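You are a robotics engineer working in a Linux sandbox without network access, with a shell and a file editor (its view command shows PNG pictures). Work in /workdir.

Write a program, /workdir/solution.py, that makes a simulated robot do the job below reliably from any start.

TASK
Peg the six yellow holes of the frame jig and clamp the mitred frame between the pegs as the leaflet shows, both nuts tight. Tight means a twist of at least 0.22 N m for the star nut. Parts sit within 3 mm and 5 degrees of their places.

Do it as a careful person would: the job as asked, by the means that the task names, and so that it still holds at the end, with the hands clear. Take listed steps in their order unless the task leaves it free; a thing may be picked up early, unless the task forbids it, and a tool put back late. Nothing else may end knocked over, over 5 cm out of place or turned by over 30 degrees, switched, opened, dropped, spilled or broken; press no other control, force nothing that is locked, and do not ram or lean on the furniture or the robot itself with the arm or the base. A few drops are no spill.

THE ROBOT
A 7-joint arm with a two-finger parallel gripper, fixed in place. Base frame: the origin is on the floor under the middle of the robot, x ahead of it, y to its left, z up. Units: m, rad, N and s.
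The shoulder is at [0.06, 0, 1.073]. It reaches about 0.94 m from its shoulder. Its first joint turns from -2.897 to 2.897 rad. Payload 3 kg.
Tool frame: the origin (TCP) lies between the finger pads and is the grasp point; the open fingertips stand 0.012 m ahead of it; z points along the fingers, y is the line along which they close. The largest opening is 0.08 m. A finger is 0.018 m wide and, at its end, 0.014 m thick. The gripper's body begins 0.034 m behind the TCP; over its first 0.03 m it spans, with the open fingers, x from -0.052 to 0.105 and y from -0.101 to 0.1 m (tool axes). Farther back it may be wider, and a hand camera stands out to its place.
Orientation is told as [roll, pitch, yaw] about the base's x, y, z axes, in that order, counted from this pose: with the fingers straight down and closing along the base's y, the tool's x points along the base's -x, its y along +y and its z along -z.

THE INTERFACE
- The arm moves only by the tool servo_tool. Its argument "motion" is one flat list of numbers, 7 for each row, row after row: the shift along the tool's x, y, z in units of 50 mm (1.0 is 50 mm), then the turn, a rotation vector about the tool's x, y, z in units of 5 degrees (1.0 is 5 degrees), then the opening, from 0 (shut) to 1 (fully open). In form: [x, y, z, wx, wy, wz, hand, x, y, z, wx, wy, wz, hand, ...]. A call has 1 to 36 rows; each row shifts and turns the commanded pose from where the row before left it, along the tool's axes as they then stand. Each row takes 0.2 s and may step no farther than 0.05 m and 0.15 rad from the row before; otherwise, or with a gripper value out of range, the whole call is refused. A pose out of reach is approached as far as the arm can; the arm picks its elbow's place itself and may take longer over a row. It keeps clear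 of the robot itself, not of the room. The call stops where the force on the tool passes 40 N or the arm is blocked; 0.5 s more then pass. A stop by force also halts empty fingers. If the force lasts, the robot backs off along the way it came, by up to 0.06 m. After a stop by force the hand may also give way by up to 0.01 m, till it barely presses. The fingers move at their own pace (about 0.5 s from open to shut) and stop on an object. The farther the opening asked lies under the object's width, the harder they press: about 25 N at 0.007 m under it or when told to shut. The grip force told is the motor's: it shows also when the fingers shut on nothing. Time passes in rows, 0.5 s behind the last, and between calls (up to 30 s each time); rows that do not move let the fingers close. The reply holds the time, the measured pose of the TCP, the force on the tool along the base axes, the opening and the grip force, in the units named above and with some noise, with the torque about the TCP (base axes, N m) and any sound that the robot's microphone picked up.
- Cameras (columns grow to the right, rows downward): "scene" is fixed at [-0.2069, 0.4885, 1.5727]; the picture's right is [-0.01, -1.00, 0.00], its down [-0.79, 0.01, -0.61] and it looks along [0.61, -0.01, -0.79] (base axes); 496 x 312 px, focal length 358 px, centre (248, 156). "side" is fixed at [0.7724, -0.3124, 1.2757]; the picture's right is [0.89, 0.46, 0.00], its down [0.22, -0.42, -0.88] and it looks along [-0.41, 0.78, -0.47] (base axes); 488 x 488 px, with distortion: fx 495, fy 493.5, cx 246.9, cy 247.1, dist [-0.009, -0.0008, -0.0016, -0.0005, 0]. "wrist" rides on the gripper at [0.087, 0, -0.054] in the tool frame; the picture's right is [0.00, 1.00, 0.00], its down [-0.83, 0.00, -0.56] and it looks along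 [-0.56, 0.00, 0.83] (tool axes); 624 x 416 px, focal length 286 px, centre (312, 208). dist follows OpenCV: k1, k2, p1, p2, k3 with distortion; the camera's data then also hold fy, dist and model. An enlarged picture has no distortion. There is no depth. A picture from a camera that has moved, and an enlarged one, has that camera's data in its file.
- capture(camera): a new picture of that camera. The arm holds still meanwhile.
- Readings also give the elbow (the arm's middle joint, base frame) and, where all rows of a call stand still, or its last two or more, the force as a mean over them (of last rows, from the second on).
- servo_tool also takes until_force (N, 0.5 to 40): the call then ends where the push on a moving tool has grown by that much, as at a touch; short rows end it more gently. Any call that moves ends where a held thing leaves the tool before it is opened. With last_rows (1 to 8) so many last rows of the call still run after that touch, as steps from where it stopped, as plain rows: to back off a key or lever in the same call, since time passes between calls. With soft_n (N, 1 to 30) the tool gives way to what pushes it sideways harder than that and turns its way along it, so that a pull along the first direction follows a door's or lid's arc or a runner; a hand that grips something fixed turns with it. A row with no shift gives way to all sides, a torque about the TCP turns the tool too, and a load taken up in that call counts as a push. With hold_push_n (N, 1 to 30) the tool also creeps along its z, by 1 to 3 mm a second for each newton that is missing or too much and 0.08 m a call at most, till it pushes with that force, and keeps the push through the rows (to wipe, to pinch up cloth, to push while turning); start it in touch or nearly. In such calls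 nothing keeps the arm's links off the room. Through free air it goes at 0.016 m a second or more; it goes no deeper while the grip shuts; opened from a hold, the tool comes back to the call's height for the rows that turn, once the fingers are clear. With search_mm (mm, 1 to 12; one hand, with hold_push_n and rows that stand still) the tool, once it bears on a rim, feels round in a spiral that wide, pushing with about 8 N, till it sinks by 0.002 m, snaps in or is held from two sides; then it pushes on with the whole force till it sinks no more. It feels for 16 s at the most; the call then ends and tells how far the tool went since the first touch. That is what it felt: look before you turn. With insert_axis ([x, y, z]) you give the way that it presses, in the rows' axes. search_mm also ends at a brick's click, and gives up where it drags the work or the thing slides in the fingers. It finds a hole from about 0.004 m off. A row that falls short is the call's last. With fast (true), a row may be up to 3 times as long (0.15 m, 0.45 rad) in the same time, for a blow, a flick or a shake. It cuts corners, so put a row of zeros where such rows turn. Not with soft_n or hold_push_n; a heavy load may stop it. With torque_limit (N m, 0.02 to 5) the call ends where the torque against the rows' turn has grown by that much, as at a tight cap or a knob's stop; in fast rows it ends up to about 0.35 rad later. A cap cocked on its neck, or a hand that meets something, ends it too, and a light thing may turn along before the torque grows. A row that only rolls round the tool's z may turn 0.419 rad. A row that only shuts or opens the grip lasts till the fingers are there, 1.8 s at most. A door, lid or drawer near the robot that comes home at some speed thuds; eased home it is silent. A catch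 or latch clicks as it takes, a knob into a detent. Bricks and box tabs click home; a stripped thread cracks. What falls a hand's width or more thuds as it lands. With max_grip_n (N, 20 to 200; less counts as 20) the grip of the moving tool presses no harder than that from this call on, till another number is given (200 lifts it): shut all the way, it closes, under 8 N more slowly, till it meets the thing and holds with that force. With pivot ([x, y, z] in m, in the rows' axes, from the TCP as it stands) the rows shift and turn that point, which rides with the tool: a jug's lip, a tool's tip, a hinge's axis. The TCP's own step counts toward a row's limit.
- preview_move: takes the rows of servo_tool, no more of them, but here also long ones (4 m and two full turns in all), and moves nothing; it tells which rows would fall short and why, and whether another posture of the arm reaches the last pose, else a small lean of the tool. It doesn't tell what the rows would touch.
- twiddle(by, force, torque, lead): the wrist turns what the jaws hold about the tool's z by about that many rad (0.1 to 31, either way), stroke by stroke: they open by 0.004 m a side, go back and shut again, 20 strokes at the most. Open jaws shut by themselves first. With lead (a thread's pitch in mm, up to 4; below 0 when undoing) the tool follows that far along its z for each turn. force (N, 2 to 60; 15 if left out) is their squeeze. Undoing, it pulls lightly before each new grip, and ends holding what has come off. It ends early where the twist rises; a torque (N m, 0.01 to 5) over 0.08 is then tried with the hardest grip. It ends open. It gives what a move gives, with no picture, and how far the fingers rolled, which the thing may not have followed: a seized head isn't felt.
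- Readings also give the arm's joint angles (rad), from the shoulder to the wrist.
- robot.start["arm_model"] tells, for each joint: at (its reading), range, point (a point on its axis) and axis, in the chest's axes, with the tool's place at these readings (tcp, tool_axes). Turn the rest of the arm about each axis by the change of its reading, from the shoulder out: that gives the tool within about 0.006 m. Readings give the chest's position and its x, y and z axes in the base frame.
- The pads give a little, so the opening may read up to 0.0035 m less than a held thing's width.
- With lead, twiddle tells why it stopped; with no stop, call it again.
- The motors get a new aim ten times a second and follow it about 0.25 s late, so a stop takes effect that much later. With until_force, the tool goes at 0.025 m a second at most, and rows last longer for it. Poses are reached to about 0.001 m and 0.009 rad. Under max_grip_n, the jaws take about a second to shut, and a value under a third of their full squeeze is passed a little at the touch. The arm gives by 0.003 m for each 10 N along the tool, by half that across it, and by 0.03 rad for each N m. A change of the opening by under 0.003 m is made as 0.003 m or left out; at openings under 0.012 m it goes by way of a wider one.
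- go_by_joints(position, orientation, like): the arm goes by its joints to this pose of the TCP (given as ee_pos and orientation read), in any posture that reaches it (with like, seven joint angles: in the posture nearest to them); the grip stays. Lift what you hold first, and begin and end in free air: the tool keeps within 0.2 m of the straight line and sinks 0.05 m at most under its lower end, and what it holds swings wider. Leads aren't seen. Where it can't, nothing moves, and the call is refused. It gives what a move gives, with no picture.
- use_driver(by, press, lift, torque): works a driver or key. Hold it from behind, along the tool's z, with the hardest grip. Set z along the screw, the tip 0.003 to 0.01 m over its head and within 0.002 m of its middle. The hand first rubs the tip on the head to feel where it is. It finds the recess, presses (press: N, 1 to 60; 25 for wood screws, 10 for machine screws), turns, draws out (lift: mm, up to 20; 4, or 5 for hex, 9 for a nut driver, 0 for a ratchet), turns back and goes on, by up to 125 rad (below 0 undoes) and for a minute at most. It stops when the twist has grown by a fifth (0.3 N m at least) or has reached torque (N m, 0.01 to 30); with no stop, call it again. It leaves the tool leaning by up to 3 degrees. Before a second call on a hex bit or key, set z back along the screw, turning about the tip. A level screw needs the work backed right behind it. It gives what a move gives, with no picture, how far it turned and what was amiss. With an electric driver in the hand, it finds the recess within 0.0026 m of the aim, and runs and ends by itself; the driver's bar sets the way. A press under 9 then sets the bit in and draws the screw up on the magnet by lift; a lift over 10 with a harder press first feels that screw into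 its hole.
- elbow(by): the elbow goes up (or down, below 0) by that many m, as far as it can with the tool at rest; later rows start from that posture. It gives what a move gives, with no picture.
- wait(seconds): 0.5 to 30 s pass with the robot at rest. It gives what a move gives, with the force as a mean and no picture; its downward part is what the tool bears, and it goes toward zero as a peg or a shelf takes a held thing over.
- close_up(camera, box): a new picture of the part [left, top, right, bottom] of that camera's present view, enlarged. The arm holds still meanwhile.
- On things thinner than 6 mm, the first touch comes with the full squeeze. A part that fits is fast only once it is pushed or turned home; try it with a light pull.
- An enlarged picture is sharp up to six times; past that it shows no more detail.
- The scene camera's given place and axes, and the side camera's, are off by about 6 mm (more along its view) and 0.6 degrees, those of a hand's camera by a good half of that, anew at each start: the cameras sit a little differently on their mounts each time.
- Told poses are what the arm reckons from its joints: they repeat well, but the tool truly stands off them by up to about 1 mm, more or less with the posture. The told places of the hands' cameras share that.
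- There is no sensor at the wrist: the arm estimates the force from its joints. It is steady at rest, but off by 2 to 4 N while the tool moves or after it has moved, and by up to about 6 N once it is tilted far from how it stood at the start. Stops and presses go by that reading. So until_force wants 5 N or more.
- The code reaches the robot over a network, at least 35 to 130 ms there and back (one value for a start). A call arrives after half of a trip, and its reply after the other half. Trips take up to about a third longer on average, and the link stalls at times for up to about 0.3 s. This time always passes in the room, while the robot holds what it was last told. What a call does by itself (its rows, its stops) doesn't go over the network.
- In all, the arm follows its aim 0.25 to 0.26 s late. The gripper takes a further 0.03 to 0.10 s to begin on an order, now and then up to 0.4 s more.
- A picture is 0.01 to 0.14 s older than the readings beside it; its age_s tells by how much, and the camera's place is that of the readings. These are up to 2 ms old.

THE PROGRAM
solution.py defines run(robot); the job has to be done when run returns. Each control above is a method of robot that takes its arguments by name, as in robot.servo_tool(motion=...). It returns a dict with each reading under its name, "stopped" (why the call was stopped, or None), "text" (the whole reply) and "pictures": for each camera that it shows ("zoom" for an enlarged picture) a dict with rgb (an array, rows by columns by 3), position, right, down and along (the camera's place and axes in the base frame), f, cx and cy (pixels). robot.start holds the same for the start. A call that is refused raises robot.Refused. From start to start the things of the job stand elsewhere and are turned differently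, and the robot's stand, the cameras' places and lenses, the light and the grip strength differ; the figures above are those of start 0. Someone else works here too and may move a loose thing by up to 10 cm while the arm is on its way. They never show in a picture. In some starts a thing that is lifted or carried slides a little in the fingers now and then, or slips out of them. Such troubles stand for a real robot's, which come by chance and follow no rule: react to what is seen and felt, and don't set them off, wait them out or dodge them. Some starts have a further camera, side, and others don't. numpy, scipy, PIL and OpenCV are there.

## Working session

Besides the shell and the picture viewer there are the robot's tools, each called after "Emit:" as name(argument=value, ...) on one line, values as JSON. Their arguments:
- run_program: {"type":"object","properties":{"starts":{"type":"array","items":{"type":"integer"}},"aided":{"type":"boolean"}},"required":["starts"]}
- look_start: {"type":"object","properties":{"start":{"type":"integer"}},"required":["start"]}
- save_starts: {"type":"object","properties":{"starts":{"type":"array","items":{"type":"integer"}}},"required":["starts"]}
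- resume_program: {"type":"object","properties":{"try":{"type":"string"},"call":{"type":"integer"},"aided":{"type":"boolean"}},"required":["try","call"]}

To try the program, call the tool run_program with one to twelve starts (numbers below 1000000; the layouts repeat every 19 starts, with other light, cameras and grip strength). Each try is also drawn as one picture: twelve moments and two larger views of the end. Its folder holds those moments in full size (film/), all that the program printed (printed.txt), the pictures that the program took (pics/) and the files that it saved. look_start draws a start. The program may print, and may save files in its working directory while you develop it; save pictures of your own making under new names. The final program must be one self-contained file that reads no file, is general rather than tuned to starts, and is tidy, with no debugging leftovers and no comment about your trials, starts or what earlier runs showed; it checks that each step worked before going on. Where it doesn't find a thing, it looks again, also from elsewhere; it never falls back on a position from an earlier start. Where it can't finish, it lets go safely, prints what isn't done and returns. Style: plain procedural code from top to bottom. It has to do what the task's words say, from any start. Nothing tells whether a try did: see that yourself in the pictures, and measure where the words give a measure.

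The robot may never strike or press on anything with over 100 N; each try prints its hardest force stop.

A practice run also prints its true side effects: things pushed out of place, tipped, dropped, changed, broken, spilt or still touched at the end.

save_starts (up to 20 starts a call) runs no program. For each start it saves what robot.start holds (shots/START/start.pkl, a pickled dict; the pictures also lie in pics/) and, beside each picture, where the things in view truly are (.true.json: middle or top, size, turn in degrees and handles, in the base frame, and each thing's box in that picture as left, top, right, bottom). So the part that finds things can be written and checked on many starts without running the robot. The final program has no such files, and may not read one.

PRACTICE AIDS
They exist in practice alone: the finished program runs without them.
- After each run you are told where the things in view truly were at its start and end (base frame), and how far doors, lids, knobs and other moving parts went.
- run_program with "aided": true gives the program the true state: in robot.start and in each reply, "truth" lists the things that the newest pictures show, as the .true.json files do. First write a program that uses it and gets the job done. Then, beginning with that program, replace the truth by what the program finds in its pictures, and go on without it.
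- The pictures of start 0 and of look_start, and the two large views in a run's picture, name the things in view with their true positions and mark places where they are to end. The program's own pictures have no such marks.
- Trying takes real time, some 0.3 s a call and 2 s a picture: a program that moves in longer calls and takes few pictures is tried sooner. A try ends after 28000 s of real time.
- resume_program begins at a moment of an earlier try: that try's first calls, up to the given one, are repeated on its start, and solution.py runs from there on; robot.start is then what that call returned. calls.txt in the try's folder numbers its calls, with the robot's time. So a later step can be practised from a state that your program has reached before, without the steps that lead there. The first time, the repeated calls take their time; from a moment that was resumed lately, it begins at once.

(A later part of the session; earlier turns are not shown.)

```bash
cd /workdir; cat src/d_cam.py src/e_fit.py src/f_shape.py
```

```text
# ---------------------------------------------------------------- pictures

def view_of(picture, on_hand):
    """A picture without distortion, with its camera as a frame (x right, y down, z along)."""
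    rgb, f = np.ascontiguousarray(picture["rgb"]), float(picture["f"])
    centre = np.array([picture["cx"], picture["cy"]], float) - 0.5
    if picture.get("dist") is not None and picture.get("model", "radial") == "radial":
        lens = np.array([[f, 0, centre[0]], [0, picture.get("fy", f), centre[1]], [0, 0, 1]])
        plain = np.array([[f, 0, centre[0]], [0, f, centre[1]], [0, 0, 1]])
        rgb = cv2.undistort(rgb, lens, np.array(picture["dist"], float), None, plain)
    axes = Rotation.from_matrix(np.array([picture[k] for k in ("right", "down", "along")]).T).as_matrix()
    told = frame(picture["position"], axes)
    return dict(rgb=rgb, f=f, centre=centre, told=told, on_hand=on_hand, opening=arm["opening"],
                camera=told @ arm["mount"] if on_hand else told, tool=tool_frame(arm["pose"]))


def capture(camera="wrist"):
    return view_of(arm["robot"].capture(camera=camera)["pictures"][camera], camera == "wrist")


def project(view, points):
    local = apply(inverse(view["camera"]), points)
    return local[..., :2] / np.maximum(local[..., 2:], 1e-3) * view["f"] + view["centre"]


def on_plane(view, pixels, z):
    """Where the rays through these pixels meet the level plane at height z."""
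    pixels = np.asarray(pixels, float)
    rays = np.concatenate([(pixels - view["centre"]) / view["f"], np.ones(pixels.shape[:-1] + (1,))], -1)
    rays = rays @ view["camera"][:3, :3].T
    origin = view["camera"][:3, 3]
    return origin + rays * (z - origin[2]) / np.minimum(rays[..., 2:], -1e-3)


def sample(image, pixels, outside=0):
    """Bilinear samples of an image at an array of pixels of any shape."""
    flat = np.clip(pixels.reshape(-1, 2), -1e4, 1e4).astype(np.float32)
    padded = np.concatenate([flat, np.zeros((-len(flat) % 512 + 512, 2), np.float32)]).reshape(-1, 512, 2)
    values = cv2.remap(image, padded, None, cv2.INTER_LINEAR, borderValue=(outside,) * 4)
    return values.reshape(-1, *image.shape[2:])[:len(flat)].reshape(pixels.shape[:-1] + image.shape[2:])


def viewpoint(target, distance, yaw, pitches):
    """The first reachable pose, by these pitches, from which the hand camera looks at the target."""
    for pitch in pitches:
        axes = tool_frame([0, 0, 0, 0, pitch, yaw])[:3, :3]
        pose = tool_pose(frame(target - axes @ (CAMERA_ALONG * distance + CAMERA_PLACE), axes))
        if reachable(pose):
            return pose
    return None


def yellowness(view):
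    if "yellow" not in view:
        rgb = view["rgb"].astype(np.float32)
        view["yellow"] = (np.minimum(rgb[..., 0], 1.25 * rgb[..., 1]) - rgb[..., 2]) / (rgb.max(2) + 25)
    return view["yellow"]


def ring_centres(view):
    """Pixels in the middle of yellow blobs that have a dark hole."""
    yellow = cv2.GaussianBlur(yellowness(view), (0, 0), 0.6)
    red = view["rgb"][..., 0].astype(np.float32)
    yellow = yellow * (view["rgb"][..., 1] > 0.62 * red)
    found = []
    for level in (0.55, 0.47, 0.4, 0.33, 0.26):
        outlines, tree = cv2.findContours((yellow > level).astype(np.uint8), cv2.RETR_CCOMP, cv2.CHAIN_APPROX_NONE)
        for outline, links in zip(outlines, tree[0] if outlines else []):
            if links[3] >= 0 or links[2] < 0 or not 12 <= len(outline) <= 400:
                continue
            centre, size, _ = cv2.fitEllipse(outline)
            oval = abs(cv2.contourArea(outline) / (math.pi / 4 * size[0] * size[1] + 1e-6) - 1) < 0.12
            middle = np.array([centre])
            if oval and sample(red, middle)[0] < 0.65 * sample(red, outline[:, 0]).mean() \
                    and all(np.hypot(*(middle[0] - other)) > 3 for other in found):
                found.append(middle[0])
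    return np.array(found).reshape(-1, 2)


def jig_from_rings(view):
    """The jig's frame from the pattern of its yellow rings, with the number of rings that agree."""
    eye = view["camera"][:3, 3]
    depth = eye[2] - (arm["shoulder"][2] - 0.3)
    spots = (on_plane(view, ring_centres(view), eye[2] - depth) - eye)[:, :2] @ [1, 1j]
    pattern = YELLOW_HOLES @ [1, 1j]
    best, best_score = (None, 0), 0
    for (a, b), (i, j) in itertools.product(itertools.combinations(spots[:40], 2),
                                            itertools.permutations(range(6), 2)):
        factor = (b - a) / (pattern[j] - pattern[i])
        if not 0.6 < abs(factor) < 1.6:
            continue
        misses = np.abs((a + (pattern - pattern[i]) * factor)[:, None] - spots)
        agree = misses.min(1) < 0.009
        score = agree.sum() - misses.min(1)[agree].sum() * 10
        if agree.sum() >= 4 and score > best_score:
            factor, middle = np.linalg.lstsq(np.c_[pattern[agree], np.ones(agree.sum())],
                                             spots[misses.argmin(1)[agree]], rcond=None)[0]
            origin = eye + np.array([middle.real, middle.imag, -depth]) / abs(factor)
            facing = azimuth(origin) - math.pi / 2
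            best = level_frame(*origin, facing + wrap(np.angle(factor) - facing, math.pi)), agree.sum()
            best_score = score
    return best


# ---------------------------------------------------------------- fitting shapes to pictures
# An edge sample is a row of eight: its point, its direction, its side and how much it counts.
# The side is 1 if the picture is brighter on the edge's left, -1 if darker, 0 if that is not known.

def line_edges(a, b, side=0, spacing=0.002):
    a, b = np.asarray(a, float), np.asarray(b, float)
    count = max(1, round(np.linalg.norm(b - a) / spacing))
    return np.c_[a + (b - a) * (np.arange(count)[:, None] + 0.5) / count, np.tile([*unit(b - a), side, 1], (count, 1))]


def circle(radius, z=0.0, count=16, centre=(0, 0)):
    angles = np.arange(count) * 2 * math.pi / count
    return np.c_[centre[0] + radius * np.cos(angles), centre[1] + radius * np.sin(angles), np.full(count, z)]


def circle_edges(radius, z, side, count=36, centre=(0, 0)):
    outward = circle(1, 0, count)
    return np.c_[circle(radius, z, count, centre), -outward[:, 1], outward[:, 0], outward[:, 2], np.tile([side, 1], (count, 1))]


def box_corners(x, y, z):
    return np.array(list(itertools.product(x, y, z)), float)


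def box_surface(x, y, z, spacing=0.005):
    """Points on a box's sides and on its face of highest z."""
    axes = [np.linspace(*ends, math.ceil((ends[1] - ends[0]) / spacing) + 1) for ends in (x, y, z)]
    points = np.array(list(itertools.product(*axes)))
    return points[np.isin(points[:, 0], x) | np.isin(points[:, 1], y) | (points[:, 2] == z[1])]


def finger_solids(tool, opening):
    half = opening / 2
    tip = box_corners((-0.0095, 0.0095), (half, half + 0.016), (0.01,))
    root = box_corners((-0.011, 0.011), (half, half + 0.028), (-0.022, -0.04))
    return [apply(tool, np.r_[tip, root] * [1, side, 1]) for side in (1, -1)]


def covered(view, solids, margin=3):
    """The mask of the picture that the fingers and these convex solids cover."""
    mask = np.zeros(view["rgb"].shape[:2], np.uint8)
    if view["on_hand"]:
        solids = [*solids, *finger_solids(view["tool"], view["opening"] - 0.002)]
    for solid in solids:
        ahead = apply(inverse(view["camera"]), solid)[:, 2] > 0.004
        if ahead.sum() >= 3:
            pixels = np.clip(project(view, solid[ahead]), -3000, 3000)
            cv2.fillConvexPoly(mask, cv2.convexHull(pixels.round().astype(np.int32)), 1)
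    mask[[0, -1]] = mask[:, [0, -1]] = 1
    return cv2.dilate(mask, cv2.getStructuringElement(cv2.MORPH_ELLIPSE, (2 * margin + 1,) * 2))


def edge_image(view):
    """Brightness and two colour channels, in linear light, where blur does not shift an edge."""
    if "edges" not in view:
        red, green, blue = (view["rgb"].astype(np.float32).transpose(2, 0, 1) / 255) ** 2.2
        view["edges"] = np.dstack([(red + green + blue) / 3, red - blue, 2 * green - red - blue])
    return view["edges"]


def trace(view, matrix, edges, hidden, reach):
    """Look across each visible edge sample for the edge in the picture."""
    pixels = project(view, apply(matrix, edges[:, :3]))
    keep = sample(hidden, pixels, 1) == 0
    edges, pixels = edges[keep], pixels[keep]
    along = unit(project(view, apply(matrix, edges[:, :3] + 1e-4 * edges[:, 3:6])) - pixels)
    left = np.c_[along[:, 1], -along[:, 0]]
    offsets = np.arange(-reach - 2, reach + 2.1, 0.5)
    grid = pixels[:, None] + offsets[:, None] * left[:, None]
    profile = sum(sample(edge_image(view), grid + k * along[:, None]) for k in (-1, 0, 1)) / 3
    slope = ndimage.gaussian_filter1d(profile, 1.3, axis=1, order=1) / (profile[..., :1].mean(1, keepdims=True) + 0.02)
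    strength = np.linalg.norm(slope, axis=2)
    signed = (slope[..., 0] + 0.5 * slope[..., 1]) * edges[:, 6:7]
    strength = np.where(edges[:, 6:7] == 0, strength, np.maximum(signed, 0))
    strength[sample(hidden, grid, 1) > 0] = 0
    before, middle, after = strength[:, 3:-5], strength[:, 4:-4], strength[:, 5:-3]
    peaks = np.where((middle > before) & (middle >= after), middle, 0)
    best = (np.sqrt(peaks) * np.exp(-0.7 * (offsets[4:-4] / reach) ** 2)).argmax(1)
    pick = np.arange(len(best)), best
    bend = np.minimum(before[pick] - 2 * middle[pick] + after[pick], -1e-6)
    shift = offsets[4:-4][best] + 0.5 * np.clip(0.5 * (before[pick] - after[pick]) / bend, -0.5, 0.5)
    return dict(view=view, points=edges[:, :3], target=pixels + shift[:, None] * left, left=left, count=edges[:, 7].sum(),
                weight=np.clip((peaks[pick] - 0.012) / 0.04, 0, 1) * edges[:, 7])


def misses(traced, matrix, camera=None):
    view = traced["view"] if camera is None else dict(traced["view"], camera=camera)
    return ((project(view, apply(matrix, traced["points"])) - traced["target"]) * traced["left"]).sum(1)


def solve(residuals, weight, spread, start, scale):
    """Robust Gauss-Newton for parameters that are expected within the given spread of zero."""
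    values, spread = start.copy(), np.asarray(spread, float)
    for _ in range(4):
        now = residuals(values)
        slopes = np.array([(residuals(values + 1e-5 * step) - now) / 1e-5 for step in np.eye(len(values))])
        trust = weight / (1 + (now / scale) ** 2) ** 1.5 / scale ** 2
        normal = (slopes * trust) @ slopes.T + np.diag(spread ** -2)
        values = values - np.linalg.solve(normal, (slopes * trust) @ now + values / spread ** 2)
    return values


def fit_shape(views, matrix, edges, spread, reaches, solids=()):
    """Move a shape till its edges lie on those in the pictures.

    Gives its frame, the share of its visible edge that the pictures bear out, and the number of visible samples.
    """
    hidden = [covered(view, solids) for view in views]
    step = np.zeros(6)
    for reach in reaches:
        now = matrix @ nudge(step)
        traces = [trace(view, now, edges(view, now), mask, reach) for view, mask in zip(views, hidden)]
        weight = np.concatenate([traced["weight"] for traced in traces])
        count = sum(traced["count"] for traced in traces)
        if count < 4:
            return matrix, 0.0, count

        def residuals(values):
            moved = matrix @ nudge(values)
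            return np.concatenate([misses(traced, moved) for traced in traces])

        step = solve(residuals, weight, spread, step, max(0.7, reach / 3))
    return matrix @ nudge(step), weight[np.abs(residuals(step)) < 1].sum() / count, count


def jig_edges(*_):
    rings = [circle_edges(RING_RADIUS, 0, 1, 48, hole) for hole in YELLOW_HOLES]
    holes = [circle_edges(HOLE_RADIUS, -0.001, -1, 20, hole) for hole in PLAIN_HOLES]
    return np.concatenate(rings + holes)


def stud_solids(jig):
    return [apply(jig, np.r_[circle(0.0045, 0, 8, stud), circle(0.0045, STUD_HEIGHT, 8, stud)]) for stud in STUDS]


def calibrate(views, jig):
    """The jig's frame and the hand camera's true seat on its mount, from pictures of the empty jig."""
    seen = []
    for view in views:
        guess, rings = jig_from_rings(view)
        if rings >= 4 and np.linalg.norm(guess[:3, 3] - jig[:3, 3]) < 0.04:
            guess = guess @ nudge([0, 0, 0, 0, 0, math.pi * (abs(wrap(heading(guess) - heading(jig))) > 1.5)])
            solids = stud_solids(guess)
            fitted, support, _ = fit_shape([view], guess, jig_edges, [0.01] * 3 + [0.02] * 3, (5, 3, 2), solids)
            if support > 0.5:
                seen.append(trace(view, fitted, jig_edges(), covered(view, solids), 2))
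    if len(seen) < 3:
        raise Trouble("the jig does not show clearly in the hand camera")

    def frames(values):
        return jig @ nudge([*values[:3], 0, 0, values[3]]), nudge(values[4:])

    def residuals(values):
        moved, mount = frames(values)
        return np.concatenate([misses(traced, moved, traced["view"]["told"] @ mount) for traced in seen])

    values, weight = np.zeros(10), np.concatenate([traced["weight"] for traced in seen])
    for scale in (30, 8, 2, 1):
        values = solve(residuals, weight * min(scale, 10) ** 2, [0.1] * 4 + [0.005, 0.005, 0.008] + [0.008] * 3, values, scale)
    return frames(values)


# ---------------------------------------------------------------- the parts' shapes
# A shape is a few convex solids, and marks: edges on its faces, each with the way that its face looks.
# A tube is known by its marks alone, the other parts by their outline too.

def polygon_edges(corners, side=0):
    return np.concatenate([line_edges(a, b, side) for a, b in zip(corners, np.roll(corners, -1, 0))])


def tube_shape(length):
    def corner(end, y, z):
        return [end * (length / 2 - 0.01 - y), y, z]

    ring = (-1, -1), (1, -1), (1, 1), (-1, 1)
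    marks = []
    for sign in (-1, 1):
        marks += [([0, 0, sign], polygon_edges([corner(end, 0.0095 * y, 0.0098 * sign) for end, y in ring])),
                  ([0, sign, 0], polygon_edges([corner(end, 0.0098 * sign, 0.0095 * z) for end, z in ring])),
                  ([0.7 * sign, 0.7, 0], polygon_edges([corner(sign, 0.008 * y, 0.008 * z * sign) for y, z in ring], -1)[::2])]
    points = box_surface((-length / 2, length / 2), (-0.01, 0.01), (-0.01, 0.01))
    points[:, 0] *= 1 - (0.02 + 2 * points[:, 1]) / length
    return dict(solids=[np.array([corner(end, 0.01 * y, 0.01 * z) for end in (-1, 1) for y, z in ring])], marks=marks,
                points=points, width=0.020, height=0.020, length=length, span=length / 2 - 0.026, colour="grey", count=2)


def bridge_shape():
    marks = [([0, 0, z], circle_edges(0.0048, 0.008 * z, -1, 24)) for z in (-1, 1)]
    marks += [([0, 0, z], line_edges([0.058 * end, -0.011, 0.008 * z], [0.058 * end, 0.011, 0.008 * z], spacing=0.001))
              for end in (-1, 1) for z in (-1, 1)]
    extent = (-0.058, 0.058), (-0.011, 0.011), (-0.008, 0.008)
    return dict(solids=[box_corners(*extent)], marks=marks, points=box_surface(*extent),
                width=0.022, height=0.016, length=0.116, span=0.044, colour="orange", count=2)


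def peg_shape():
    body = np.r_[circle(0.0125, -0.008, 24), circle(0.0125, 0.018, 24), circle(0.01, 0.026, 24)]
    shank = np.r_[circle(0.0079, -0.008, 24), circle(0.0079, -0.024, 24), circle(0.0065, -0.026, 24)]
    marks = [([0, 0, 1], circle_edges(0.01, 0.026, 0)), ([0, 0, -1], circle_edges(0.0065, -0.026, 0, 24))]
    return dict(solids=[body, shank], marks=marks, points=np.r_[body, shank],
                width=0.025, height=0.052, length=0.025, span=0, colour="grey", count=6)


def nut_shape():
    def lobes(z, inset):
        radius = 0.016 - inset + 0.001 * np.cos(np.arange(36) * math.pi / 3)
        return circle(1, z, 36) * np.c_[radius, radius, np.ones(36)]

    head = np.r_[lobes(-0.003, 0), lobes(0.0095, 0), lobes(0.011, 0.0015)]
    hub = np.r_[circle(0.01, -0.003, 24), circle(0.01, -0.011, 24)]
    marks = [([0, 0, 1], circle_edges(0.0044, 0.011, -1, 18)), ([0, 0, -1], circle_edges(0.01, -0.011, 0))]
    return dict(solids=[head, hub], marks=marks, points=np.r_[head, hub],
                width=0.031, height=0.022, length=0.034, span=0, colour="grey", count=2)


SHAPES = {"peg": peg_shape(), "long tube": tube_shape(0.174), "short tube": tube_shape(0.124),
          "bridge": bridge_shape(), "nut": nut_shape()}


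def solids_of(kind, matrix):
    return [apply(matrix, solid) for solid in SHAPES[kind]["solids"]]


def edges_of(kind):
    """The function that gives the edge samples of this kind of part in a view."""
    def visible(view, matrix):
        shape = SHAPES[kind]
        eye = apply(inverse(matrix), view["camera"][:3, 3])
        edges = [mark for normal, mark in shape["marks"] if unit(eye - mark[:, :3].mean(0)) @ normal > 0.25]
        if "tube" in kind and edges:
            return np.concatenate(edges)
        pixels = [project(view, solid).astype(np.float32) for solid in solids_of(kind, matrix)]
        rings = [cv2.convexHull(corners, returnPoints=False).ravel() for corners in pixels]
        spacing = 2.5 * np.linalg.norm(eye) / view["f"]
        for index, (solid, ring) in enumerate(zip(shape["solids"], rings)):
            outline = np.concatenate([line_edges(solid[a], solid[b], 0, spacing) for a, b in zip(ring, np.roll(ring, 1))])
            for other in set(range(len(rings))) - {index}:
                inside = [cv2.pointPolygonTest(pixels[other][rings[other]], (float(u), float(v)), True) > -1.5
                          for u, v in project(view, apply(matrix, outline[:, :3]))]
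                outline = outline[~np.array(inside, bool)]
            edges.append(outline)
        return np.concatenate(edges)
    return visible


def fit_part(views, kind, matrix, about, spread, reaches, solids=(), lengthwise=1.0, in_sight=None):
    """Fit a part that may move from its frame by this spread along and round the axes of the frame about.

    The edges that run along the part count by the factor lengthwise; in_sight tells which points a view can show.
    """
    own = inverse(about) @ matrix

    def edges(view, now):
        samples = edges_of(kind)(view, now @ own)
        samples[np.abs(samples[:, 3]) > 0.999, 7] = lengthwise
        if in_sight:
            samples[:, 7] *= in_sight(view, apply(now @ own, samples[:, :3]))
        return np.c_[apply(own, samples[:, :3]), samples[:, 3:6] @ own[:3, :3].T, samples[:, 6:]]

    fitted, support, samples = fit_shape(views, about, edges, spread, reaches, solids)
    return fitted @ own, support, samples


def jig_solids(jig):
    plate = box_corners(PLATE_HALF[0] * np.array([-1, 1]), PLATE_HALF[1] * np.array([-1, 1]), (-PLATE_HEIGHT, 0))
    feet = box_corners((-0.149, 0.149), (-0.012, 0.012), (-PLATE_HEIGHT, 0.007 - PLATE_HEIGHT))
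    return [apply(jig, plate), apply(jig, feet), *stud_solids(jig)]
```

```bash
cd /workdir; cat src/g_find.py
```

```text
# ---------------------------------------------------------------- finding the parts
# A part is a dict: its kind, its frame, the seat that it has been put in, if any, and whether it has
# gone astray, so that it may rest on other things and in any way.

def cells():
    """The middles of the map's cells in the jig's frame, at the height of the plate's top."""
    x, y = np.meshgrid(*[np.arange(low, high, CELL) for low, high in zip(MAP_LOW, MAP_HIGH)])
    return np.dstack([x, y, 0 * x])


def to_map(points):
    return (apply(inverse(world["jig"]), points)[..., :2] - MAP_LOW) / CELL


def fill(image, pixels, value=1):
    cv2.fillConvexPoly(image, cv2.convexHull(np.clip(pixels * 8, -30000, 30000).round().astype(np.int32)), value, shift=3)
    return image


def grown(mask, radius):
    return cv2.dilate(mask, cv2.getStructuringElement(cv2.MORPH_ELLIPSE, (2 * round(radius) + 1,) * 2))


def tints(view):
    """Red against blue, green against both, and brightness, all as logarithms."""
    if "tints" not in view:
        red, green, blue = np.log(cv2.GaussianBlur(view["rgb"].astype(np.float32), (0, 0), 0.9) + 4).transpose(2, 0, 1)
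        view["tints"] = np.dstack([red - blue, 2 * green - red - blue, (red + green + blue) / 3])
    return view["tints"]


def learn_wood(views):
    """The bench's colour, from the band round the jig."""
    grid = cells()
    gap = (np.abs(grid[..., :2]) - PLATE_HALF).max(2)
    band = apply(world["jig"], grid[(gap > 0.02) & (gap < 0.1)] - [0, 0, PLATE_HEIGHT])
    seen = [sample(tints(view), project(view, band))[sample(covered(view, []), project(view, band), 1) == 0] for view in views]
    world["wood"] = np.median(np.concatenate(seen), 0).astype(np.float32)


def colour_map(view, colour):
    """How surely each pixel is grey, or orange, and not the wood of the bench.

    Seen from low down the wood has a broad grey sheen; "plain grey" is what stands out from that too.
    """
    if colour not in view:
        warmth, green, _ = (tints(view) - world["wood"]).transpose(2, 0, 1)
        sheen = cv2.morphologyEx(cv2.GaussianBlur(-warmth, (0, 0), 4), cv2.MORPH_OPEN, np.ones((75, 75), np.uint8))
        view["grey"] = np.clip((-warmth - 0.13) / 0.2, 0, 1)
        view["plain grey"] = np.clip((-warmth - np.clip(sheen, 0, 0.2) - 0.13) / 0.2, 0, 1)
        view["orange"] = np.clip(((warmth - green) / 2 - 0.17) / 0.14, 0, 1)
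    return view[colour]


def rack_solids():
    return [world["rack"]] if "rack" in world else []


def known_solids(without=None):
    parts = [solid for part in world["parts"] if part is not without and part["frame"] is not None
             for solid in solids_of(part["kind"], part["frame"])]
    return jig_solids(world["jig"]) + parts


def top_of(kind, matrix):
    corners = np.concatenate(solids_of(kind, matrix))
    return corners[corners[:, 2] > corners[:, 2].max() - 0.004]


def likeness(views, kind, matrix, solids):
    """How well the top has the part's colour and the surroundings have not, and how many views saw it."""
    scores, weights = [], []
    for view in views:
        blank = np.zeros(view["rgb"].shape[:2], np.uint8)
        scale = view["f"] / np.linalg.norm(matrix[:3, 3] - view["camera"][:3, 3])
        top, whole = fill(blank.copy(), project(view, top_of(kind, matrix))), blank.copy()
        for solid in solids_of(kind, matrix):
            fill(whole, project(view, solid))
        top = cv2.erode(top, np.ones((3, 3), np.uint8)) > 0
        inside = top & (covered(view, [s for s in solids if s[:, 2].max() > matrix[2, 3] + 0.004], 2) == 0)
        around = (grown(whole, 1 + 0.005 * scale) > grown(whole, 1 + 0.001 * scale)) & (covered(view, solids, 2) == 0)
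        if "bench" in world:
            ground = on_plane(view, np.argwhere(around)[:, ::-1], world["jig"][2, 3] - PLATE_HEIGHT)
            around[around] = sample(world["bench"], to_map(ground)) > 0
        if inside.sum() > 15 and around.sum() > 15:
            colour = colour_map(view, SHAPES[kind]["colour"])
            other = np.maximum(colour_map(view, "plain grey"), colour_map(view, "orange") * (kind == "bridge"))
            scores.append(colour[inside].mean() - 2 * other[around].mean())
            weights.append(min(1, inside.sum() / (scale ** 2 * SHAPES[kind]["length"] * 0.014)))
    if not scores:
        return 0.0, 0.0
    return float(np.average(scores, weights=weights * np.exp(2 * np.array(scores)))), sum(weights)


def resting_frame(kind, rotation, floor=0.0):
    """A part so turned that rests this high over the bench, as a frame over the origin of the jig's plate."""
    return frame([0, 0, floor - PLATE_HEIGHT - (SHAPES[kind]["points"] @ rotation[2]).min()], rotation)


def resting_frames(kind, toppled):
    """The ways in which a part can rest: as it is laid out, and if toppled also as it can fall."""
    quarter = math.pi / 2
    falls = {"peg": [[0, 0, 0], [0, quarter, 0], [math.pi, 0, 0]], "bridge": [[quarter, 0, 0]],
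             "nut": [[quarter, 0, 0], [1.01, 0, 0], [math.pi, 0, 0]]}.get(kind, [[quarter, 0, 0], [-quarter, 0, 0]])
    return [resting_frame(kind, np.eye(3), RACK_FLOOR * (kind == "peg")),
            *[resting_frame(kind, turned(turn)) for turn in falls if toppled]]


def candidates(views, kind, rest, solids):
    """Frames at which a level map of the part's colour matches the outline of its top, the best first."""
    top = top_of(kind, rest)
    points = apply(world["jig"], cells() + [0, 0, top[:, 2].max()])
    fused = np.full(points.shape[:2], 2, np.float32)
    for view in views:
        colour = np.where(covered(view, solids, 1), 2, colour_map(view, SHAPES[kind]["colour"])).astype(np.float32)
        fused = np.minimum(fused, sample(colour, project(view, points), 2))
    fused[fused > 1.01] = 0
    if "clutter" in world:
        fused[(world["clutter"] > 0.015) | (grown(world["bench"], 8) == 0)] *= 0.4
    size = round(max(SHAPES[kind]["length"], SHAPES[kind]["height"]) / 2 / CELL) + 14
    round_top = kind in ROUND and abs(rest[2, 2]) > 0.9
    best, best_yaw = np.full(fused.shape, -1, np.float32), np.zeros(fused.shape)
    for yaw in [0] if round_top else np.radians(np.arange(0, 360, 4)):
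        turn, blank = level_frame(0, 0, 0, yaw), np.zeros((2 * size + 1,) * 2, np.uint8)
        inside = fill(blank.copy(), apply(turn, top)[:, :2] / CELL + size)
        whole = fill(blank, np.concatenate(solids_of(kind, turn @ rest))[:, :2] / CELL + size)
        around = grown(whole, 5) - grown(whole, 1)
        match = cv2.filter2D(fused, -1, (inside / inside.sum() - 1.5 * around / around.sum()).astype(np.float32),
                             borderType=cv2.BORDER_CONSTANT)
        best_yaw[match > best] = yaw
        best = np.maximum(best, match)
    peaks = np.argwhere((best == ndimage.maximum_filter(best, 11)) & (best > 0.4) & (np.abs(cells()[..., 0]) < PART_RANGE))
    return [world["jig"] @ level_frame(*(MAP_LOW + CELL * np.array(cell[::-1])), 0, best_yaw[cell]) @ rest
            for cell in sorted(map(tuple, peaks), key=lambda cell: -best[cell])]


def higher(solids, matrix):
    return [solid for solid in solids if solid[:, 2].max() > matrix[2, 3]]


def fit_resting(views, kind, matrix, solids, reaches):
    """Fit a part that rests on something level: it can only slide and turn."""
    spin = 1e-6 if kind == "peg" and abs(matrix[2, 2]) > 0.9 else 0.3
    return fit_part(views, kind, matrix, frame(matrix[:3, 3]), [0.005, 0.005, 0.0002, 1e-6, 1e-6, spin], reaches,
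                    higher(solids, matrix))


def views_of(views, matrix):
    """The views that show this place."""
    return [view for view in views if sample(covered(view, []), project(view, matrix[None, :3, 3]), 1)[0] == 0]


def overlap(one, other):
    outlines = [cv2.convexHull(np.concatenate(solids_of(part["kind"], part["frame"]))[:, :2].astype(np.float32) * 1000)
                for part in (one, other)]
    return cv2.intersectConvexConvex(*outlines)[0] > 0.2 * min(map(cv2.contourArea, outlines))


def missing(kind):
    return SHAPES[kind]["count"] - sum(part["kind"] == kind for part in world["parts"])


def twins(kind, rest):
    """The turns on the bench that the outline of a part's top does not tell apart."""
    if kind in ROUND and abs(rest[2, 2]) > 0.9:
        return (0, 0.35, 0.7) if kind == "nut" else (0,)
    return (0,) if kind == "bridge" else (0, math.pi)


def end_support(views, kind, matrix, solids):
    """How well the views bear out the ends of a long part, or None if they do not show them."""
    _, support, samples = fit_part(views, kind, matrix, matrix, [1e-6] * 6, (2,), solids, 0)
    return support if samples > 8 else None


def judge(views, kind, guess, solids, reaches=(4, 2)):
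    """Fit a resting part from a guess. Gives how well the views bear it out, from 0 to 1, and its frame."""
    matrix, support, _ = fit_resting(views, kind, guess, solids, reaches)
    score, seen = likeness(views, kind, matrix, solids)
    if score < 0.3 or seen < 0.5:
        return 0.0, matrix
    ends = support if kind in ROUND else end_support(views, kind, matrix, higher(solids, matrix)) or 0
    return float(2 * score + support + ends) / 4, matrix


def sightings(views, kind, rest, solids, taken):
    """Parts of a kind that seem to rest so, each with its merit. Places where the taken ones lie are passed over."""
    found = []
    for guess in candidates(views, kind, rest, solids):
        sure = [part for merit, part in found if merit > SURE]
        if len(sure) >= missing(kind) or len(found) >= missing(kind) + 8:
            break
        near = views_of(views, guess)
        in_reach = np.linalg.norm((guess[:3, 3] - arm["shoulder"])[:2]) < arm["upper_arm"] + arm["forearm"] + arm["hand_length"]
        if near and in_reach and not any(overlap(dict(kind=kind, frame=guess), part) for part in taken + sure):
            merit, matrix = max((judge(near, kind, frame(guess[:3, 3], turned([0, 0, turn]) @ guess[:3, :3]), solids)
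                                 for turn in twins(kind, rest)), key=lambda fit: fit[0])
            found.append((merit, dict(kind=kind, frame=matrix, seat=None, astray=False)))
    return found


def find_parts(views, least, toppled):
    """Add to the known parts the missing ones that these views bear out at least so well."""
    for kinds in (["peg"], ["bridge"], ["long tube", "short tube"], ["nut"]):
        solids, found = known_solids(), []
        for kind in filter(missing, kinds):
            taken = [part for merit, part in found if merit > SURE]
            for rest in resting_frames(kind, toppled):
                found += sightings(views, kind, rest, solids, taken)
        for merit, part in sorted(found, key=lambda entry: -entry[0]):
            if merit > least and missing(part["kind"]) and not any(overlap(part, other) for other in world["parts"]):
                world["parts"].append(part)
```

```bash
cd /workdir; cat src/h_plan.py src/h_stray.py
```

```text
# ---------------------------------------------------------------- room for the hand
# Heights on the map count from the top of the jig's plate.

def learn_rack():
    """The pegs' rack, as a bar under the row of pegs."""
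    row = np.array([part["frame"][:3, 3] for part in world["parts"] if part["kind"] == "peg"])
    if len(row) >= 2:
        along = np.linalg.svd(row[:, :2] - row[:, :2].mean(0))[2][0]
        bar = level_frame(*row[:, :2].mean(0), world["jig"][2, 3] - PLATE_HEIGHT, math.atan2(along[1], along[0]))
        ends = apply(inverse(bar), row)[:, 0]
        world["rack"] = apply(bar, box_corners((ends.min() - 0.024, ends.max() + 0.024), (-0.02, 0.02), (0, RACK_HEIGHT)))


def learn_clutter(views):
    """The bench, the leaflets that lean back at its rear, and how high other things can stand at most.

    A thing can reach up to where some view sees the bare bench behind it.
    """
    grid, solids, states, kernel = cells(), known_solids() + rack_solids(), [], np.ones((3, 3), np.uint8)
    for view in views:
        warmth, _, brightness = (tints(view) - world["wood"]).transpose(2, 0, 1)
        dark_wood = cv2.morphologyEx(((warmth > 0.1) & (brightness < -0.5)).astype(np.uint8), cv2.MORPH_OPEN, np.ones((11, 11)))
        odd = (colour_map(view, "grey") > 0.5) | (dark_wood > 0)
        states.append(np.where(covered(view, solids, 4), 2, odd * (1 - 0.1 * (brightness > 0.3))).astype(np.float32))

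    def state_at(height):
        points = apply(world["jig"], grid + [0, 0, height - PLATE_HEIGHT])
        return np.min([sample(state, project(view, points), 2) for view, state in zip(views, states)], 0)

    def things(state, where):
        return cv2.morphologyEx(((state > 0.5) & (state < 1.01) & where).astype(np.uint8), cv2.MORPH_OPEN, kernel) > 0

    ground = state_at(0)
    wood = cv2.morphologyEx((ground < 0.3).astype(np.uint8), cv2.MORPH_OPEN, kernel, iterations=5)
    bench = fill(np.zeros_like(wood), np.argwhere(wood)[:, ::-1].astype(float))
    blobs, count = ndimage.label(things(ground, grid[..., 1] > PLATE_HALF[1]))
    leaflets, clutter = np.zeros((2, *ground.shape), np.float32)
    for blob in (blobs == label for label in range(1, count + 1)):
        if blob.sum() * CELL ** 2 > 0.006 and (ground[blob] < 0.95).mean() > 0.4:
            leaflets = np.maximum(leaflets, np.minimum(np.maximum.accumulate(blob, axis=0).cumsum(0) * CELL * LEAFLET_SLOPE, 0.27))
    standing = things(ground, ((bench > 0) | (grid[..., 1] > 0)) & (leaflets == 0))
    for height in np.arange(0.01, 0.27, 0.01):
        clutter[standing] = height
        state = state_at(height)
        standing &= state > 0.5
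        if height < LOW_THINGS:
            standing |= things(state, grown(np.uint8(leaflets > 0), 16) + grown(1 - bench, 6) == 0)
    world.update(bench=bench, leaflets=leaflets, clutter=clutter)


def height_maps(without=None):
    """Fine maps of what stands about.

    They hold the heights of known things with a narrow and a wide margin, those of the clutter's foot and top,
    and how far the bare ground reaches round each cell.
    """
    size = tuple(np.round((MAP_HIGH - MAP_LOW) / FINE_CELL).astype(int))
    known, clutter = [cv2.warpAffine(world[name].astype(np.float32), np.eye(2, 3) * CELL / FINE_CELL, size) - PLATE_HEIGHT
                      for name in ("leaflets", "clutter")]
    bench = cv2.resize(world["bench"], size, interpolation=cv2.INTER_NEAREST) > 0
    before_bench = (bench.cumsum(0) == 0) & bench.any(0)
    known[before_bench] = clutter[before_bench] = -0.2
    solids = np.full_like(known, -1)
    for solid in sorted([*known_solids(without), *rack_solids()], key=lambda solid: solid[:, 2].max()):
        fill(solids, to_map(solid) * CELL / FINE_CELL, solid[:, 2].max() - world["jig"][2, 3])
    known, clutter = np.maximum(known, solids), grown(clutter, 3)
    bare = bench & (np.maximum(known, clutter) < 0.002 - PLATE_HEIGHT)
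    return dict(narrow=grown(known, 1), wide=grown(known, 6), foot=np.minimum(clutter, LOW_THINGS - PLATE_HEIGHT), top=clutter,
                ground=cv2.distanceTransform(bare.astype(np.uint8), cv2.DIST_L2, 5) * FINE_CELL)


def map_cells(points):
    limit = np.round((MAP_HIGH - MAP_LOW) / FINE_CELL) - 1
    return tuple(np.clip(to_map(points) * CELL / FINE_CELL, 0, limit).round().astype(int).T[::-1])


def room_round(points, maps):
    return maps["ground"][map_cells(points)].min()


def gaps(points, maps):
    """How high the lowest of these points is over each of the maps."""
    under, heights = map_cells(points), points[:, 2] - world["jig"][2, 3]
    return {name: (heights - maps[name][under]).min() for name in ("narrow", "wide", "foot", "top")}


def hand_body():
    shell = box_surface((-0.021, 0.021), (-0.102, 0.102), (-0.105, -0.034), 0.006)
    shell[:, 0] *= np.interp(shell[:, 2], [-0.075, -0.034], [1.55, 1])
    wrist = [circle(0.055, z, 24) for z in np.arange(-0.26, -0.1, 0.015)]
    return np.concatenate([shell, *wrist, box_surface((0.07, 0.105), (-0.02, 0.02), (-0.07, -0.036), 0.007),
                           box_surface((-0.052, 0.07), (-0.02, 0.02), (-0.09, -0.06), 0.008)])


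HAND_BODY = hand_body()
FINGER = box_surface((-0.009, 0.009), (0, 0.014), (-0.034, 0.012), 0.0045)
FINGER[:, :2] *= np.c_[np.interp(FINGER[:, 2], [-0.022, -0.005], [1.17, 1]), np.interp(FINGER[:, 2], [-0.022, -0.005], [1.85, 1])]


def hand_points(opening):
    finger = FINGER + [0, opening / 2, 0]
    return np.concatenate([HAND_BODY, finger, finger * [1, -1, 1]])


def crowding(points, maps):
    """A cost for points of the hand or of its load being here; infinite where they would hit a known thing."""
    gap = gaps(points, maps)
    if gap["narrow"] < 0.0015:
        return math.inf
    return 0.7 * (gap["wide"] < 0) + 3 * (gap["foot"] < 0) + 0.4 * (gap["top"] < 0) + 25 * max(0, -gap["top"])


def pose_cost(tool, opening, maps):
    pose = tool_pose(tool)
    if not (reachable(pose) and reachable(raised(pose, HOVER))):
        return math.inf
    knocks = sum(np.linalg.norm((pose - other)[:2]) < 0.012 and np.linalg.norm((pose - other)[3:]) < 0.25 for other in world["knocks"])
    strain = 0.3 * (spare_reach(pose) < 0.02) + 0.2 * (spare_roll(pose) < 0.4) + 8 * max(0, 0.15 - spare_bend(pose)) ** 2
    return crowding(apply(tool, hand_points(opening)), maps) + strain + 2 * knocks


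# ---------------------------------------------------------------- choosing grips
# A grip is the tool's frame in the frame of the part.

def seat_frames(kind):
    """The places of this kind of part in the jig's frame."""
    if kind == "peg":
        return [level_frame(x, y, 0.008, 0) for x, y in YELLOW_HOLES]
    if kind == "long tube":
        return [level_frame(0, -0.052, 0.01, 0), level_frame(0, 0.052, 0.01, math.pi)]
    if kind == "short tube":
        return [level_frame(0.077, 0, 0.01, math.pi / 2), level_frame(-0.077, 0, 0.01, -math.pi / 2)]
    return [level_frame(x, y, 0.028 if kind == "bridge" else 0.047, math.pi / 2) for x, y in STUDS]


def spins(kind):
    """The turns about its upright axis that leave a part looking the same."""
    count = {"peg": 24, "nut": 6, "bridge": 2}.get(kind, 1)
    return [level_frame(0, 0, 0, 2 * math.pi * k / count) for k in range(count)]


def seated(kind):
    return [part for part in world["parts"] if part["kind"] == kind and part["seat"] is not None]


def free_seats(kind):
    return sorted(set(range(SHAPES[kind]["count"])) - {part["seat"] for part in seated(kind)})


def fingertip_drop(pitch):
    return 0.012 * math.cos(pitch) + 0.009 * abs(math.sin(pitch))


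def upright(part):
    return part["frame"][2, 2] > 0.8


def footing(part):
    """The frame, in the part's own, from which it is gripped.

    Its z is that of the face that looks up; for a fallen round part it is level, with its x towards the part's top.
    """
    matrix = part["frame"]
    if part["kind"] not in ROUND:
        quarters = round(math.atan2(matrix[2, 1], matrix[2, 2]) / (math.pi / 2))
        return nudge([0, 0, 0, -quarters * math.pi / 2, 0, 0])
    if upright(part):
        return np.eye(4)
    along = matrix[:3, 2 if matrix[2, 2] > -0.95 else 0]
    return inverse(matrix) @ level_frame(*matrix[:3, 3], math.atan2(along[1], along[0]))


def grip_width(kind, grip):
    return np.ptp(SHAPES[kind]["points"] @ grip[:3, 1])


def grips(part):
    """All ways to hold a part, each with its cost and whether it serves to seat the part or to set it upright."""
    kind, shape = part["kind"], SHAPES[part["kind"]]
    base = footing(part)
    heights = apply(inverse(base), shape["points"])[:, 2]
    steps = round(shape["span"] / 0.004)
    shifts, usual, shallowest = np.arange(-steps, steps + 1) * 0.004, heights.max() - GRIP_DEPTH[kind], heights.max() + 0.002
    turns = spins(kind if kind in ROUND and abs(base[2, 2]) > 0.95 else "bridge")
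    if kind == "nut" and part.get("astray") and len(turns) > 2:
        turns = spins("peg")
    if kind in ROUND and not upright(part):
        along = (shape["height"] / 2 - GRIP_DEPTH[kind]) * base[2, :3]
        shifts, usual = [along[0]], max(along[2], heights.max() - 0.026)
        shallowest = usual + 0.007
        if kind == "peg" and part.get("astray"):
            shifts += [along[0] - 0.012, along[0] - 0.006, along[0] + 0.006, along[0] + 0.011]
    depths = 1 if kind in ROUND and not part.get("astray") else 2
    for shift, turn, pitch, shallow in itertools.product(shifts, turns, PITCHES, range(depths)):
        height = max(shallowest if shallow else usual, heights.min() + fingertip_drop(pitch) + 0.003)
        grip = base @ frame([shift, 0, height]) @ turn @ tool_frame([0, 0, 0, 0, pitch, 0])
        cost = (shift / 0.025) ** 2 + (pitch / 0.35) ** 2 + 0.1 * abs(pitch) + 0.9 * shallow
        if upright(part):
            end_unseen = apply(inverse(grip), shape["points"])[:, 0].max() > CAMERA_PLACE[0] + 0.01
            serves = abs(shift) <= SEATING_SHIFT[kind] and abs(pitch) <= SEATING_PITCH[kind] and not (shallow and kind in ROUND)
            yield grip, cost + 0.5 * end_unseen, serves
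        elif kind in ROUND:
            serves = pitch > 0.75 and (base @ turn)[2, 0] > -0.1 and shift == shifts[0] and not shallow
            yield grip, 2 - 2 * pitch if serves else 1 + abs(pitch) + 50 * abs(shift - shifts[0]) + 0.5 * shallow, serves
        else:
            serves = -shift * turn[0, 0] > 0.034 and pitch <= 0
            yield grip, 50 * abs(abs(shift) - 0.044) + 2 * abs(pitch + 0.25) + shallow if serves else cost, serves


def seats_at_once(part):
    """Tells whether a part can go from where it lies to its seat in one grip."""
    return upright(part) or part["kind"] == "peg" and part["frame"][2, 2] > -0.3


def widest_opening(width, tool, maps):
    """The opening with which to come down round a part of this width, and the cost of that."""
    return min((pose_cost(tool, width + play, maps) + cost, width + play) for play, cost in ((0.016, 0), (0.010, 0.3), (0.005, 0.9)))[::-1]


def best_seat(kind, grip, maps):
    """The cost, the number and the frame (in the jig's) of the best free seat for a part that is held so."""
    options = []
    for seat in free_seats(kind)[:1 if kind == "peg" else None]:
        for spin in spins(kind)[::2 if kind == "peg" else 1]:
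            place = seat_frames(kind)[seat] @ spin
            tool = world["jig"] @ place @ grip
            swing = abs(tool_pose(tool)[5] - arm["aim"][5])
            options.append((pose_cost(tool, SHAPES[kind]["width"] + RELEASE_PLAY, maps) + 0.03 * swing, seat, place))
    return min(options, key=lambda option: option[0])


def best_grip(part, maps, serving):
    """The cost, the grip and the opening of the best way to pick a part up, if need be of those that serve."""
    best = math.inf, None, None
    for grip, cost, serves in sorted(grips(part), key=lambda option: option[1]):
        if cost >= best[0]:
            break
        if serves or not serving:
            tool = part["frame"] @ grip
            opening, extra = widest_opening(grip_width(part["kind"], grip), tool, maps)
            roll, _, yaw = tool_pose(tool)[3:]
            cost += extra + 3 * roll ** 2 + 0.03 * abs(yaw - arm["aim"][5])
            if serving and seats_at_once(part) and cost < best[0]:
                cost += best_seat(part["kind"], grip, maps)[0]
            if cost < best[0]:
                best = cost, grip, opening
    return best


def rolling_frames(part, grip, maps):
    """The frames through which a long part is rolled from its side, with the held end out over the bench's edge.

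    The last is the one in which it then lies flat. Gives None if there is no room.
    """
    kind, shift, options = part["kind"], grip[0, 3], []
    points, opening = SHAPES[kind]["points"], grip_width(kind, grip) + 0.02
    for x, slant, way, out in itertools.product(np.arange(-0.3, 0.31, 0.025), (0, 0.3, -0.3, 0.55, -0.55), (1, -1), (0.015, 0.021)):
        edge = MAP_LOW[1] + CELL * world["bench"][:, round((x - MAP_LOW[0]) / CELL)].argmax()
        level = world["jig"] @ level_frame(x, edge - out, 0, slant - math.copysign(math.pi / 2, shift)) @ frame([-shift, 0, 0])
        frames = [level @ resting_frame(kind, turned([way * roll, 0, 0]) @ lie_of(part)) for roll in (*ROLLS, math.pi / 2)]
        frames[-1] = right_way_up(frames[-1])
        footing = abs(shift) * math.cos(slant) - out
        if footing > 0.013 and spare_roll(tool_pose(frames[0] @ grip)) > 1.4:
            tools = [frames[0] @ grip, frames[3] @ grip, frames[-2] @ grip, frames[-2] @ grip @ frame([0, 0, -0.035])]
            hand = apply(tools[-1], HAND_BODY)
            over_stand = hand[np.linalg.norm(hand[:, :2], axis=1) < STAND_RADIUS, 2] < frames[0][2, 3] + 0.02
            if not over_stand.any() and crowding(apply(frames[-1], points) + [0, 0, 0.003], maps) < 0.1:
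                cost = max(pose_cost(tool, opening, maps) for tool in tools) - 30 * min(footing, 0.025)
                options.append((cost + 0.5 * np.linalg.norm((frames[0] - part["frame"])[:3, 3]), frames))
    options = [(cost + best_grip(dict(kind=kind, frame=frames[-1]), maps, True)[0], frames)
               for cost, frames in sorted(options, key=lambda option: option[0])[:10] if cost < 3]
    return min(options, key=lambda option: option[0], default=(0, None))[1]


def right_way_up(matrix):
    """The upright frame of a long part that lies flat; upside down it looks the same."""
    return matrix if matrix[2, 2] > -0.5 else matrix @ nudge([0, 0, 0, 0, math.pi, 0])


def lie_of(part):
    """How a part is to be turned to rest on the bench with the same side up as now."""
    return footing(part)[:3, :3].T


def resting_spots(kind, rest, maps, near):
    """Frames on the bare bench for a part, the roomy ones first and of these the nearest."""
    options = []
    for x, y in itertools.product(np.arange(-0.4, 0.41, 0.025), np.arange(-0.2, 0.21, 0.025)):
        if room_round(apply(world["jig"], [[x, y, 0]]), maps) > 0.02:
            for yaw in np.arange(8) * math.pi / 4:
                matrix = world["jig"] @ level_frame(x, y, 0, yaw) @ rest
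                room = room_round(apply(matrix, SHAPES[kind]["points"]), maps)
                if room > 0.01:
                    options.append((np.linalg.norm(matrix[:2, 3] - near[:2]) - 12 * min(room, 0.035), matrix))
    return [matrix for _, matrix in sorted(options, key=lambda option: option[0])]


def drag_way(part, tool, maps, arrived):
    """The shifts, step by step, by which the tool can slide a part to where it has arrived, or None."""
    body = apply(part["frame"], SHAPES[part["kind"]]["points"])
    axes = turned([0, 0, heading(part["frame"])])[:, :2] * 0.01
    queue, done = [(0, [(0, 0)], room_round(body, maps))], {(0, 0)}
    while queue:
        cost, way, room = heapq.heappop(queue)
        if len(way) > 2 and room > 0.008 and all(arrived(frame(axes @ cell) @ part["frame"]) for cell in way[-2:]):
            return [axes @ cell for cell in way]
        for step in itertools.product((-1, 0, 1), repeat=2):
            cell = way[-1][0] + step[0], way[-1][1] + step[1]
            if cell not in done and math.hypot(*cell) < 35:
                done.add(cell)
                new_room = room_round(body + axes @ cell, maps)
                if new_room >= min(room, 0.005):
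                    extra = pose_cost(frame(axes @ cell) @ tool, DRAG_OPENING, maps) + 0.02 / (new_room + 0.002)
                    if extra < math.inf:
                        heapq.heappush(queue, (cost + math.hypot(*step) * (1 + extra), way + [cell], new_room))
    return None


def best_drag(part, maps):
    """The tool's frames for sliding a long part by its top to where it can be gripped, or None."""
    kind = part["kind"]
    top = level_frame(*part["frame"][:2, 3], top_of(kind, part["frame"])[:, 2].max(), heading(part["frame"]))
    presses = [top @ tool_frame([0, 0, fingertip_drop(pitch), 0, pitch, yaw])
               for pitch in (0, 0.3, -0.2, 0.5) for yaw in (math.pi / 2, -math.pi / 2)]
    presses = [tool for tool in presses if pose_cost(tool, DRAG_OPENING, maps) < 3]
    plain = sorted(grips(part), key=lambda option: option[1])
    for choice, limit in (([grip for grip, _, fit in plain if fit][:12], 0.5), ([grip for grip, _, _ in plain[::7]], 1.1)):
        for tool in presses[:3] if choice else []:
            way = drag_way(part, tool, maps, lambda matrix: any(
                pose_cost(matrix @ grip, SHAPES[kind]["width"] + 0.016, maps) < limit for grip in choice))
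            if way:
                return [frame(shift) @ tool for shift in way]
    return None


# ---------------------------------------------------------------- finding a part that has fallen on other things

def edge_nearness(view):
    """For each of twelve directions, how near each pixel is to an edge that runs that way."""
    if "nearness" not in view:
        image = cv2.GaussianBlur(edge_image(view), (0, 0), 0.9)
        light = image[..., :1] + 0.02
        across, down = [np.int16(cv2.Sobel(image, -1, *order) / light * 500) for order in ((1, 0), (0, 1))]
        edges = cv2.Canny(across, down, 160, 320, L2gradient=True) > 0
        angle = np.angle(((down - 1j * across) ** 2).sum(2)) / 2
        hidden, maps = covered(view, []) > 0, []
        for direction in np.arange(12) * math.pi / 12:
            distance = cv2.distanceTransform(np.uint8(~edges | (np.abs(wrap(angle - direction, math.pi)) > 0.3)), cv2.DIST_L2, 3)
            maps.append(np.where(hidden, 0.4, np.exp(-(distance / 3) ** 2)))
        view["nearness"] = np.array(maps, np.float32)
    return view["nearness"]


def edge_match(view, kind, rotation, places):
    """How well the edges of a part so turned would lie on those in the view, at each of these places."""
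    matrix = frame(places.mean(0), rotation)
    edges = edges_of(kind)(view, matrix)
    edges = edges[np.linspace(0, len(edges) - 1, 30).astype(int)]
    ways = project(view, apply(matrix, edges[:, :3] + 1e-4 * edges[:, 3:6])) - project(view, apply(matrix, edges[:, :3]))
    directions = np.round(np.angle(ways @ [1, 1j]) * 12 / math.pi).astype(int) % 12
    local = np.float32(apply(inverse(view["camera"]), places))[:, None] + np.float32(edges[:, :3] @ rotation.T @ view["camera"][:3, :3])
    nearness = edge_nearness(view)
    columns, rows = [np.clip(local[..., k] / local[..., 2] * view["f"] + view["centre"][k] + 0.5, 0, size - 1).astype(int)
                     for k, size in enumerate(nearness.shape[:0:-1])]
    return nearness[directions, rows, columns].mean(1)


def ground_map(without=None):
    """The heights of the known things on which a part can come to rest, with the plate's holes."""
    heights = np.full(np.round((MAP_HIGH - MAP_LOW) / FINE_CELL).astype(int)[::-1], -PLATE_HEIGHT, np.float32)
    solids = [*known_solids(without), *rack_solids()]
    holes = [apply(world["jig"], circle(HOLE_RADIUS, -0.02, 16, hole)) for hole in np.r_[PLAIN_HOLES, YELLOW_HOLES]]
    for solid in [solids[0], *holes, *sorted(solids[1:], key=lambda solid: solid[:, 2].max())]:
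        fill(heights, to_map(solid) * CELL / FINE_CELL, solid[:, 2].max() - world["jig"][2, 3])
    return cv2.erode(heights, cv2.getStructuringElement(cv2.MORPH_ELLIPSE, (5, 5)))


def fallen_poses(kind, point):
    """The ways in which a part can rest round a point: rotations, each with the places where it can be turned so."""
    steps = np.arange(-120, 121, 3)
    row, column = [int(index[0]) + 220 for index in map_cells(point[None])]
    ground = np.pad(ground_map(), 220, "edge")
    level = np.dstack(np.meshgrid(column + steps - 220, row + steps - 220)) * FINE_CELL + MAP_LOW
    points = SHAPES[kind]["points"]
    points = points[np.unique(np.round(points / [0.007 if kind in ROUND else 0.01, 0.008, 0.008]), axis=0, return_index=True)[1]]

    def resting(rotation):
        return np.max([ground[row + round(y / FINE_CELL) - 120:, column + round(x / FINE_CELL) - 120:][:241:3, :241:3] - z
                       for x, y, z in points @ rotation.T], 0)

    def places(heights, where):
        return apply(world["jig"], np.dstack([level, heights])[where])

    if kind in ROUND:
        for tilt in np.radians(np.arange(0, 181, 15)):
            for yaw in np.linspace(0, 2 * math.pi, max(1, round(20 * math.sin(tilt))), endpoint=False):
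                rotation = turned([0, 0, yaw]) @ turned([0, tilt, 0])
                heights = resting(rotation)
                yield world["jig"][:3, :3] @ rotation, places(heights, heights < 0.07)
        return
    for yaw in np.radians(np.arange(0, 180, 4)):
        rotations = [turned([0, 0, yaw]) @ turned([0, tilt, 0]) for tilt in np.radians(np.arange(-55, 56, 5))]
        heights = np.array([resting(rotation) for rotation in rotations])
        for rotation, height, lowest in zip(rotations, heights, heights < heights.min(0) + 0.001):
            for quarters in range(2 if kind == "bridge" else 4) if lowest.any() else ():
                yield world["jig"][:3, :3] @ rotation @ turned([quarters * math.pi / 2, 0, 0]), places(height, lowest)


def squared(kind, matrix):
    """The frame of a long part without its roll, which the pictures tell badly and the closing fingers take out."""
    face = matrix @ footing(dict(kind=kind, frame=matrix)) @ frame([0, 0, SHAPES[kind]["height"] / 2])
    return right_way_up(face @ nudge([0, 0, 0, -math.atan2(face[2, 1], face[2, 2]), 0, 0]) @ inverse(face) @ matrix)


def judge_fallen(views, kind, guess, ground):
    """Fit a part that may lie any way. Gives how well the views and its resting bear it out, from 0 to 1, and its frame."""
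    def over_ground(points):
        return points[:, 2] - world["jig"][2, 3] - ground[map_cells(points)]

    def in_sight(view, points):
        way = view["camera"][:3, 3] - points
        steps = points + way / way[:, 2:] * np.arange(0.004, 0.09, 0.004)[:, None, None]
        return (over_ground(steps.reshape(-1, 3)) > 0).reshape(-1, len(points)).all(0)

    about, spread = guess, [0.005] * 3 + [0.2, 0.2, 1e-6 if kind == "peg" else 0.2]
    if len(views) == 1:
        about, spread = frame(guess[:3, 3]), [0.002, 0.002, 0.0001, 1e-6, 1e-6, 1e-6]
    matrix, support, samples = fit_part(views, kind, guess, about, spread, (6, 3, 2), in_sight=in_sight)
    if kind not in ROUND:
        support = (2 * support + fit_part(views, kind, matrix, matrix, [1e-6] * 6, (2,), lengthwise=0, in_sight=in_sight)[1]) / 3
    heights, core = [over_ground(apply(matrix, SHAPES[kind]["points"] * scale)) for scale in (1, 0.55)]
    afloat, buried = np.clip(40 * (heights.min() - 0.002), 0, 0.15), ((heights < -0.004) | (core < -0.004)).mean() > 0.5
    return support * min(1, samples / 50) - afloat - buried, matrix if kind in ROUND else squared(kind, matrix)


def fallen_sighting(views, kind, point):
    """The merit and the frame of the likeliest way in which a missing part of this kind rests near a point."""
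    guesses, tried, ground, found = [], [], ground_map(), []
    for rotation, places in fallen_poses(kind, point):
        scores = np.zeros(len(places))
        for view, keep in zip(views, (1500, 300, 60, 20, 8)):
            scores = scores + edge_match(view, kind, rotation, places)
            best = np.argsort(-scores)[:keep]
            scores, places = scores[best], places[best]
        guesses += [(score, frame(place, rotation)) for score, place in zip(scores[:8], places)]
    for _, guess in sorted(guesses, key=lambda entry: -entry[0]):
        if len(tried) < 25 and all(displacement(kind, guess, other) > 0.008 for other in tried):
            tried.append(guess)
    seats = [world["jig"] @ seat_frames(kind)[seat] for seat in free_seats(kind)]
    if kind == "bridge":
        seats = [seat @ level_frame(0, 0, 0, turn) for seat in seats for turn in np.arange(-0.6, 0.61, 0.1)]
    for guess in tried + [frame([0, 0, THREAD_RUN * (kind == "nut")]) @ seat for seat in seats]:
        merit, matrix = judge_fallen(views, kind, guess, ground)
        doubts = sum(np.linalg.norm(place - matrix[:3, 3]) < 0.015 for place in world["doubts"])
        found.append((merit - 0.06 * doubts, matrix))
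    return max(found, key=lambda entry: entry[0])
```

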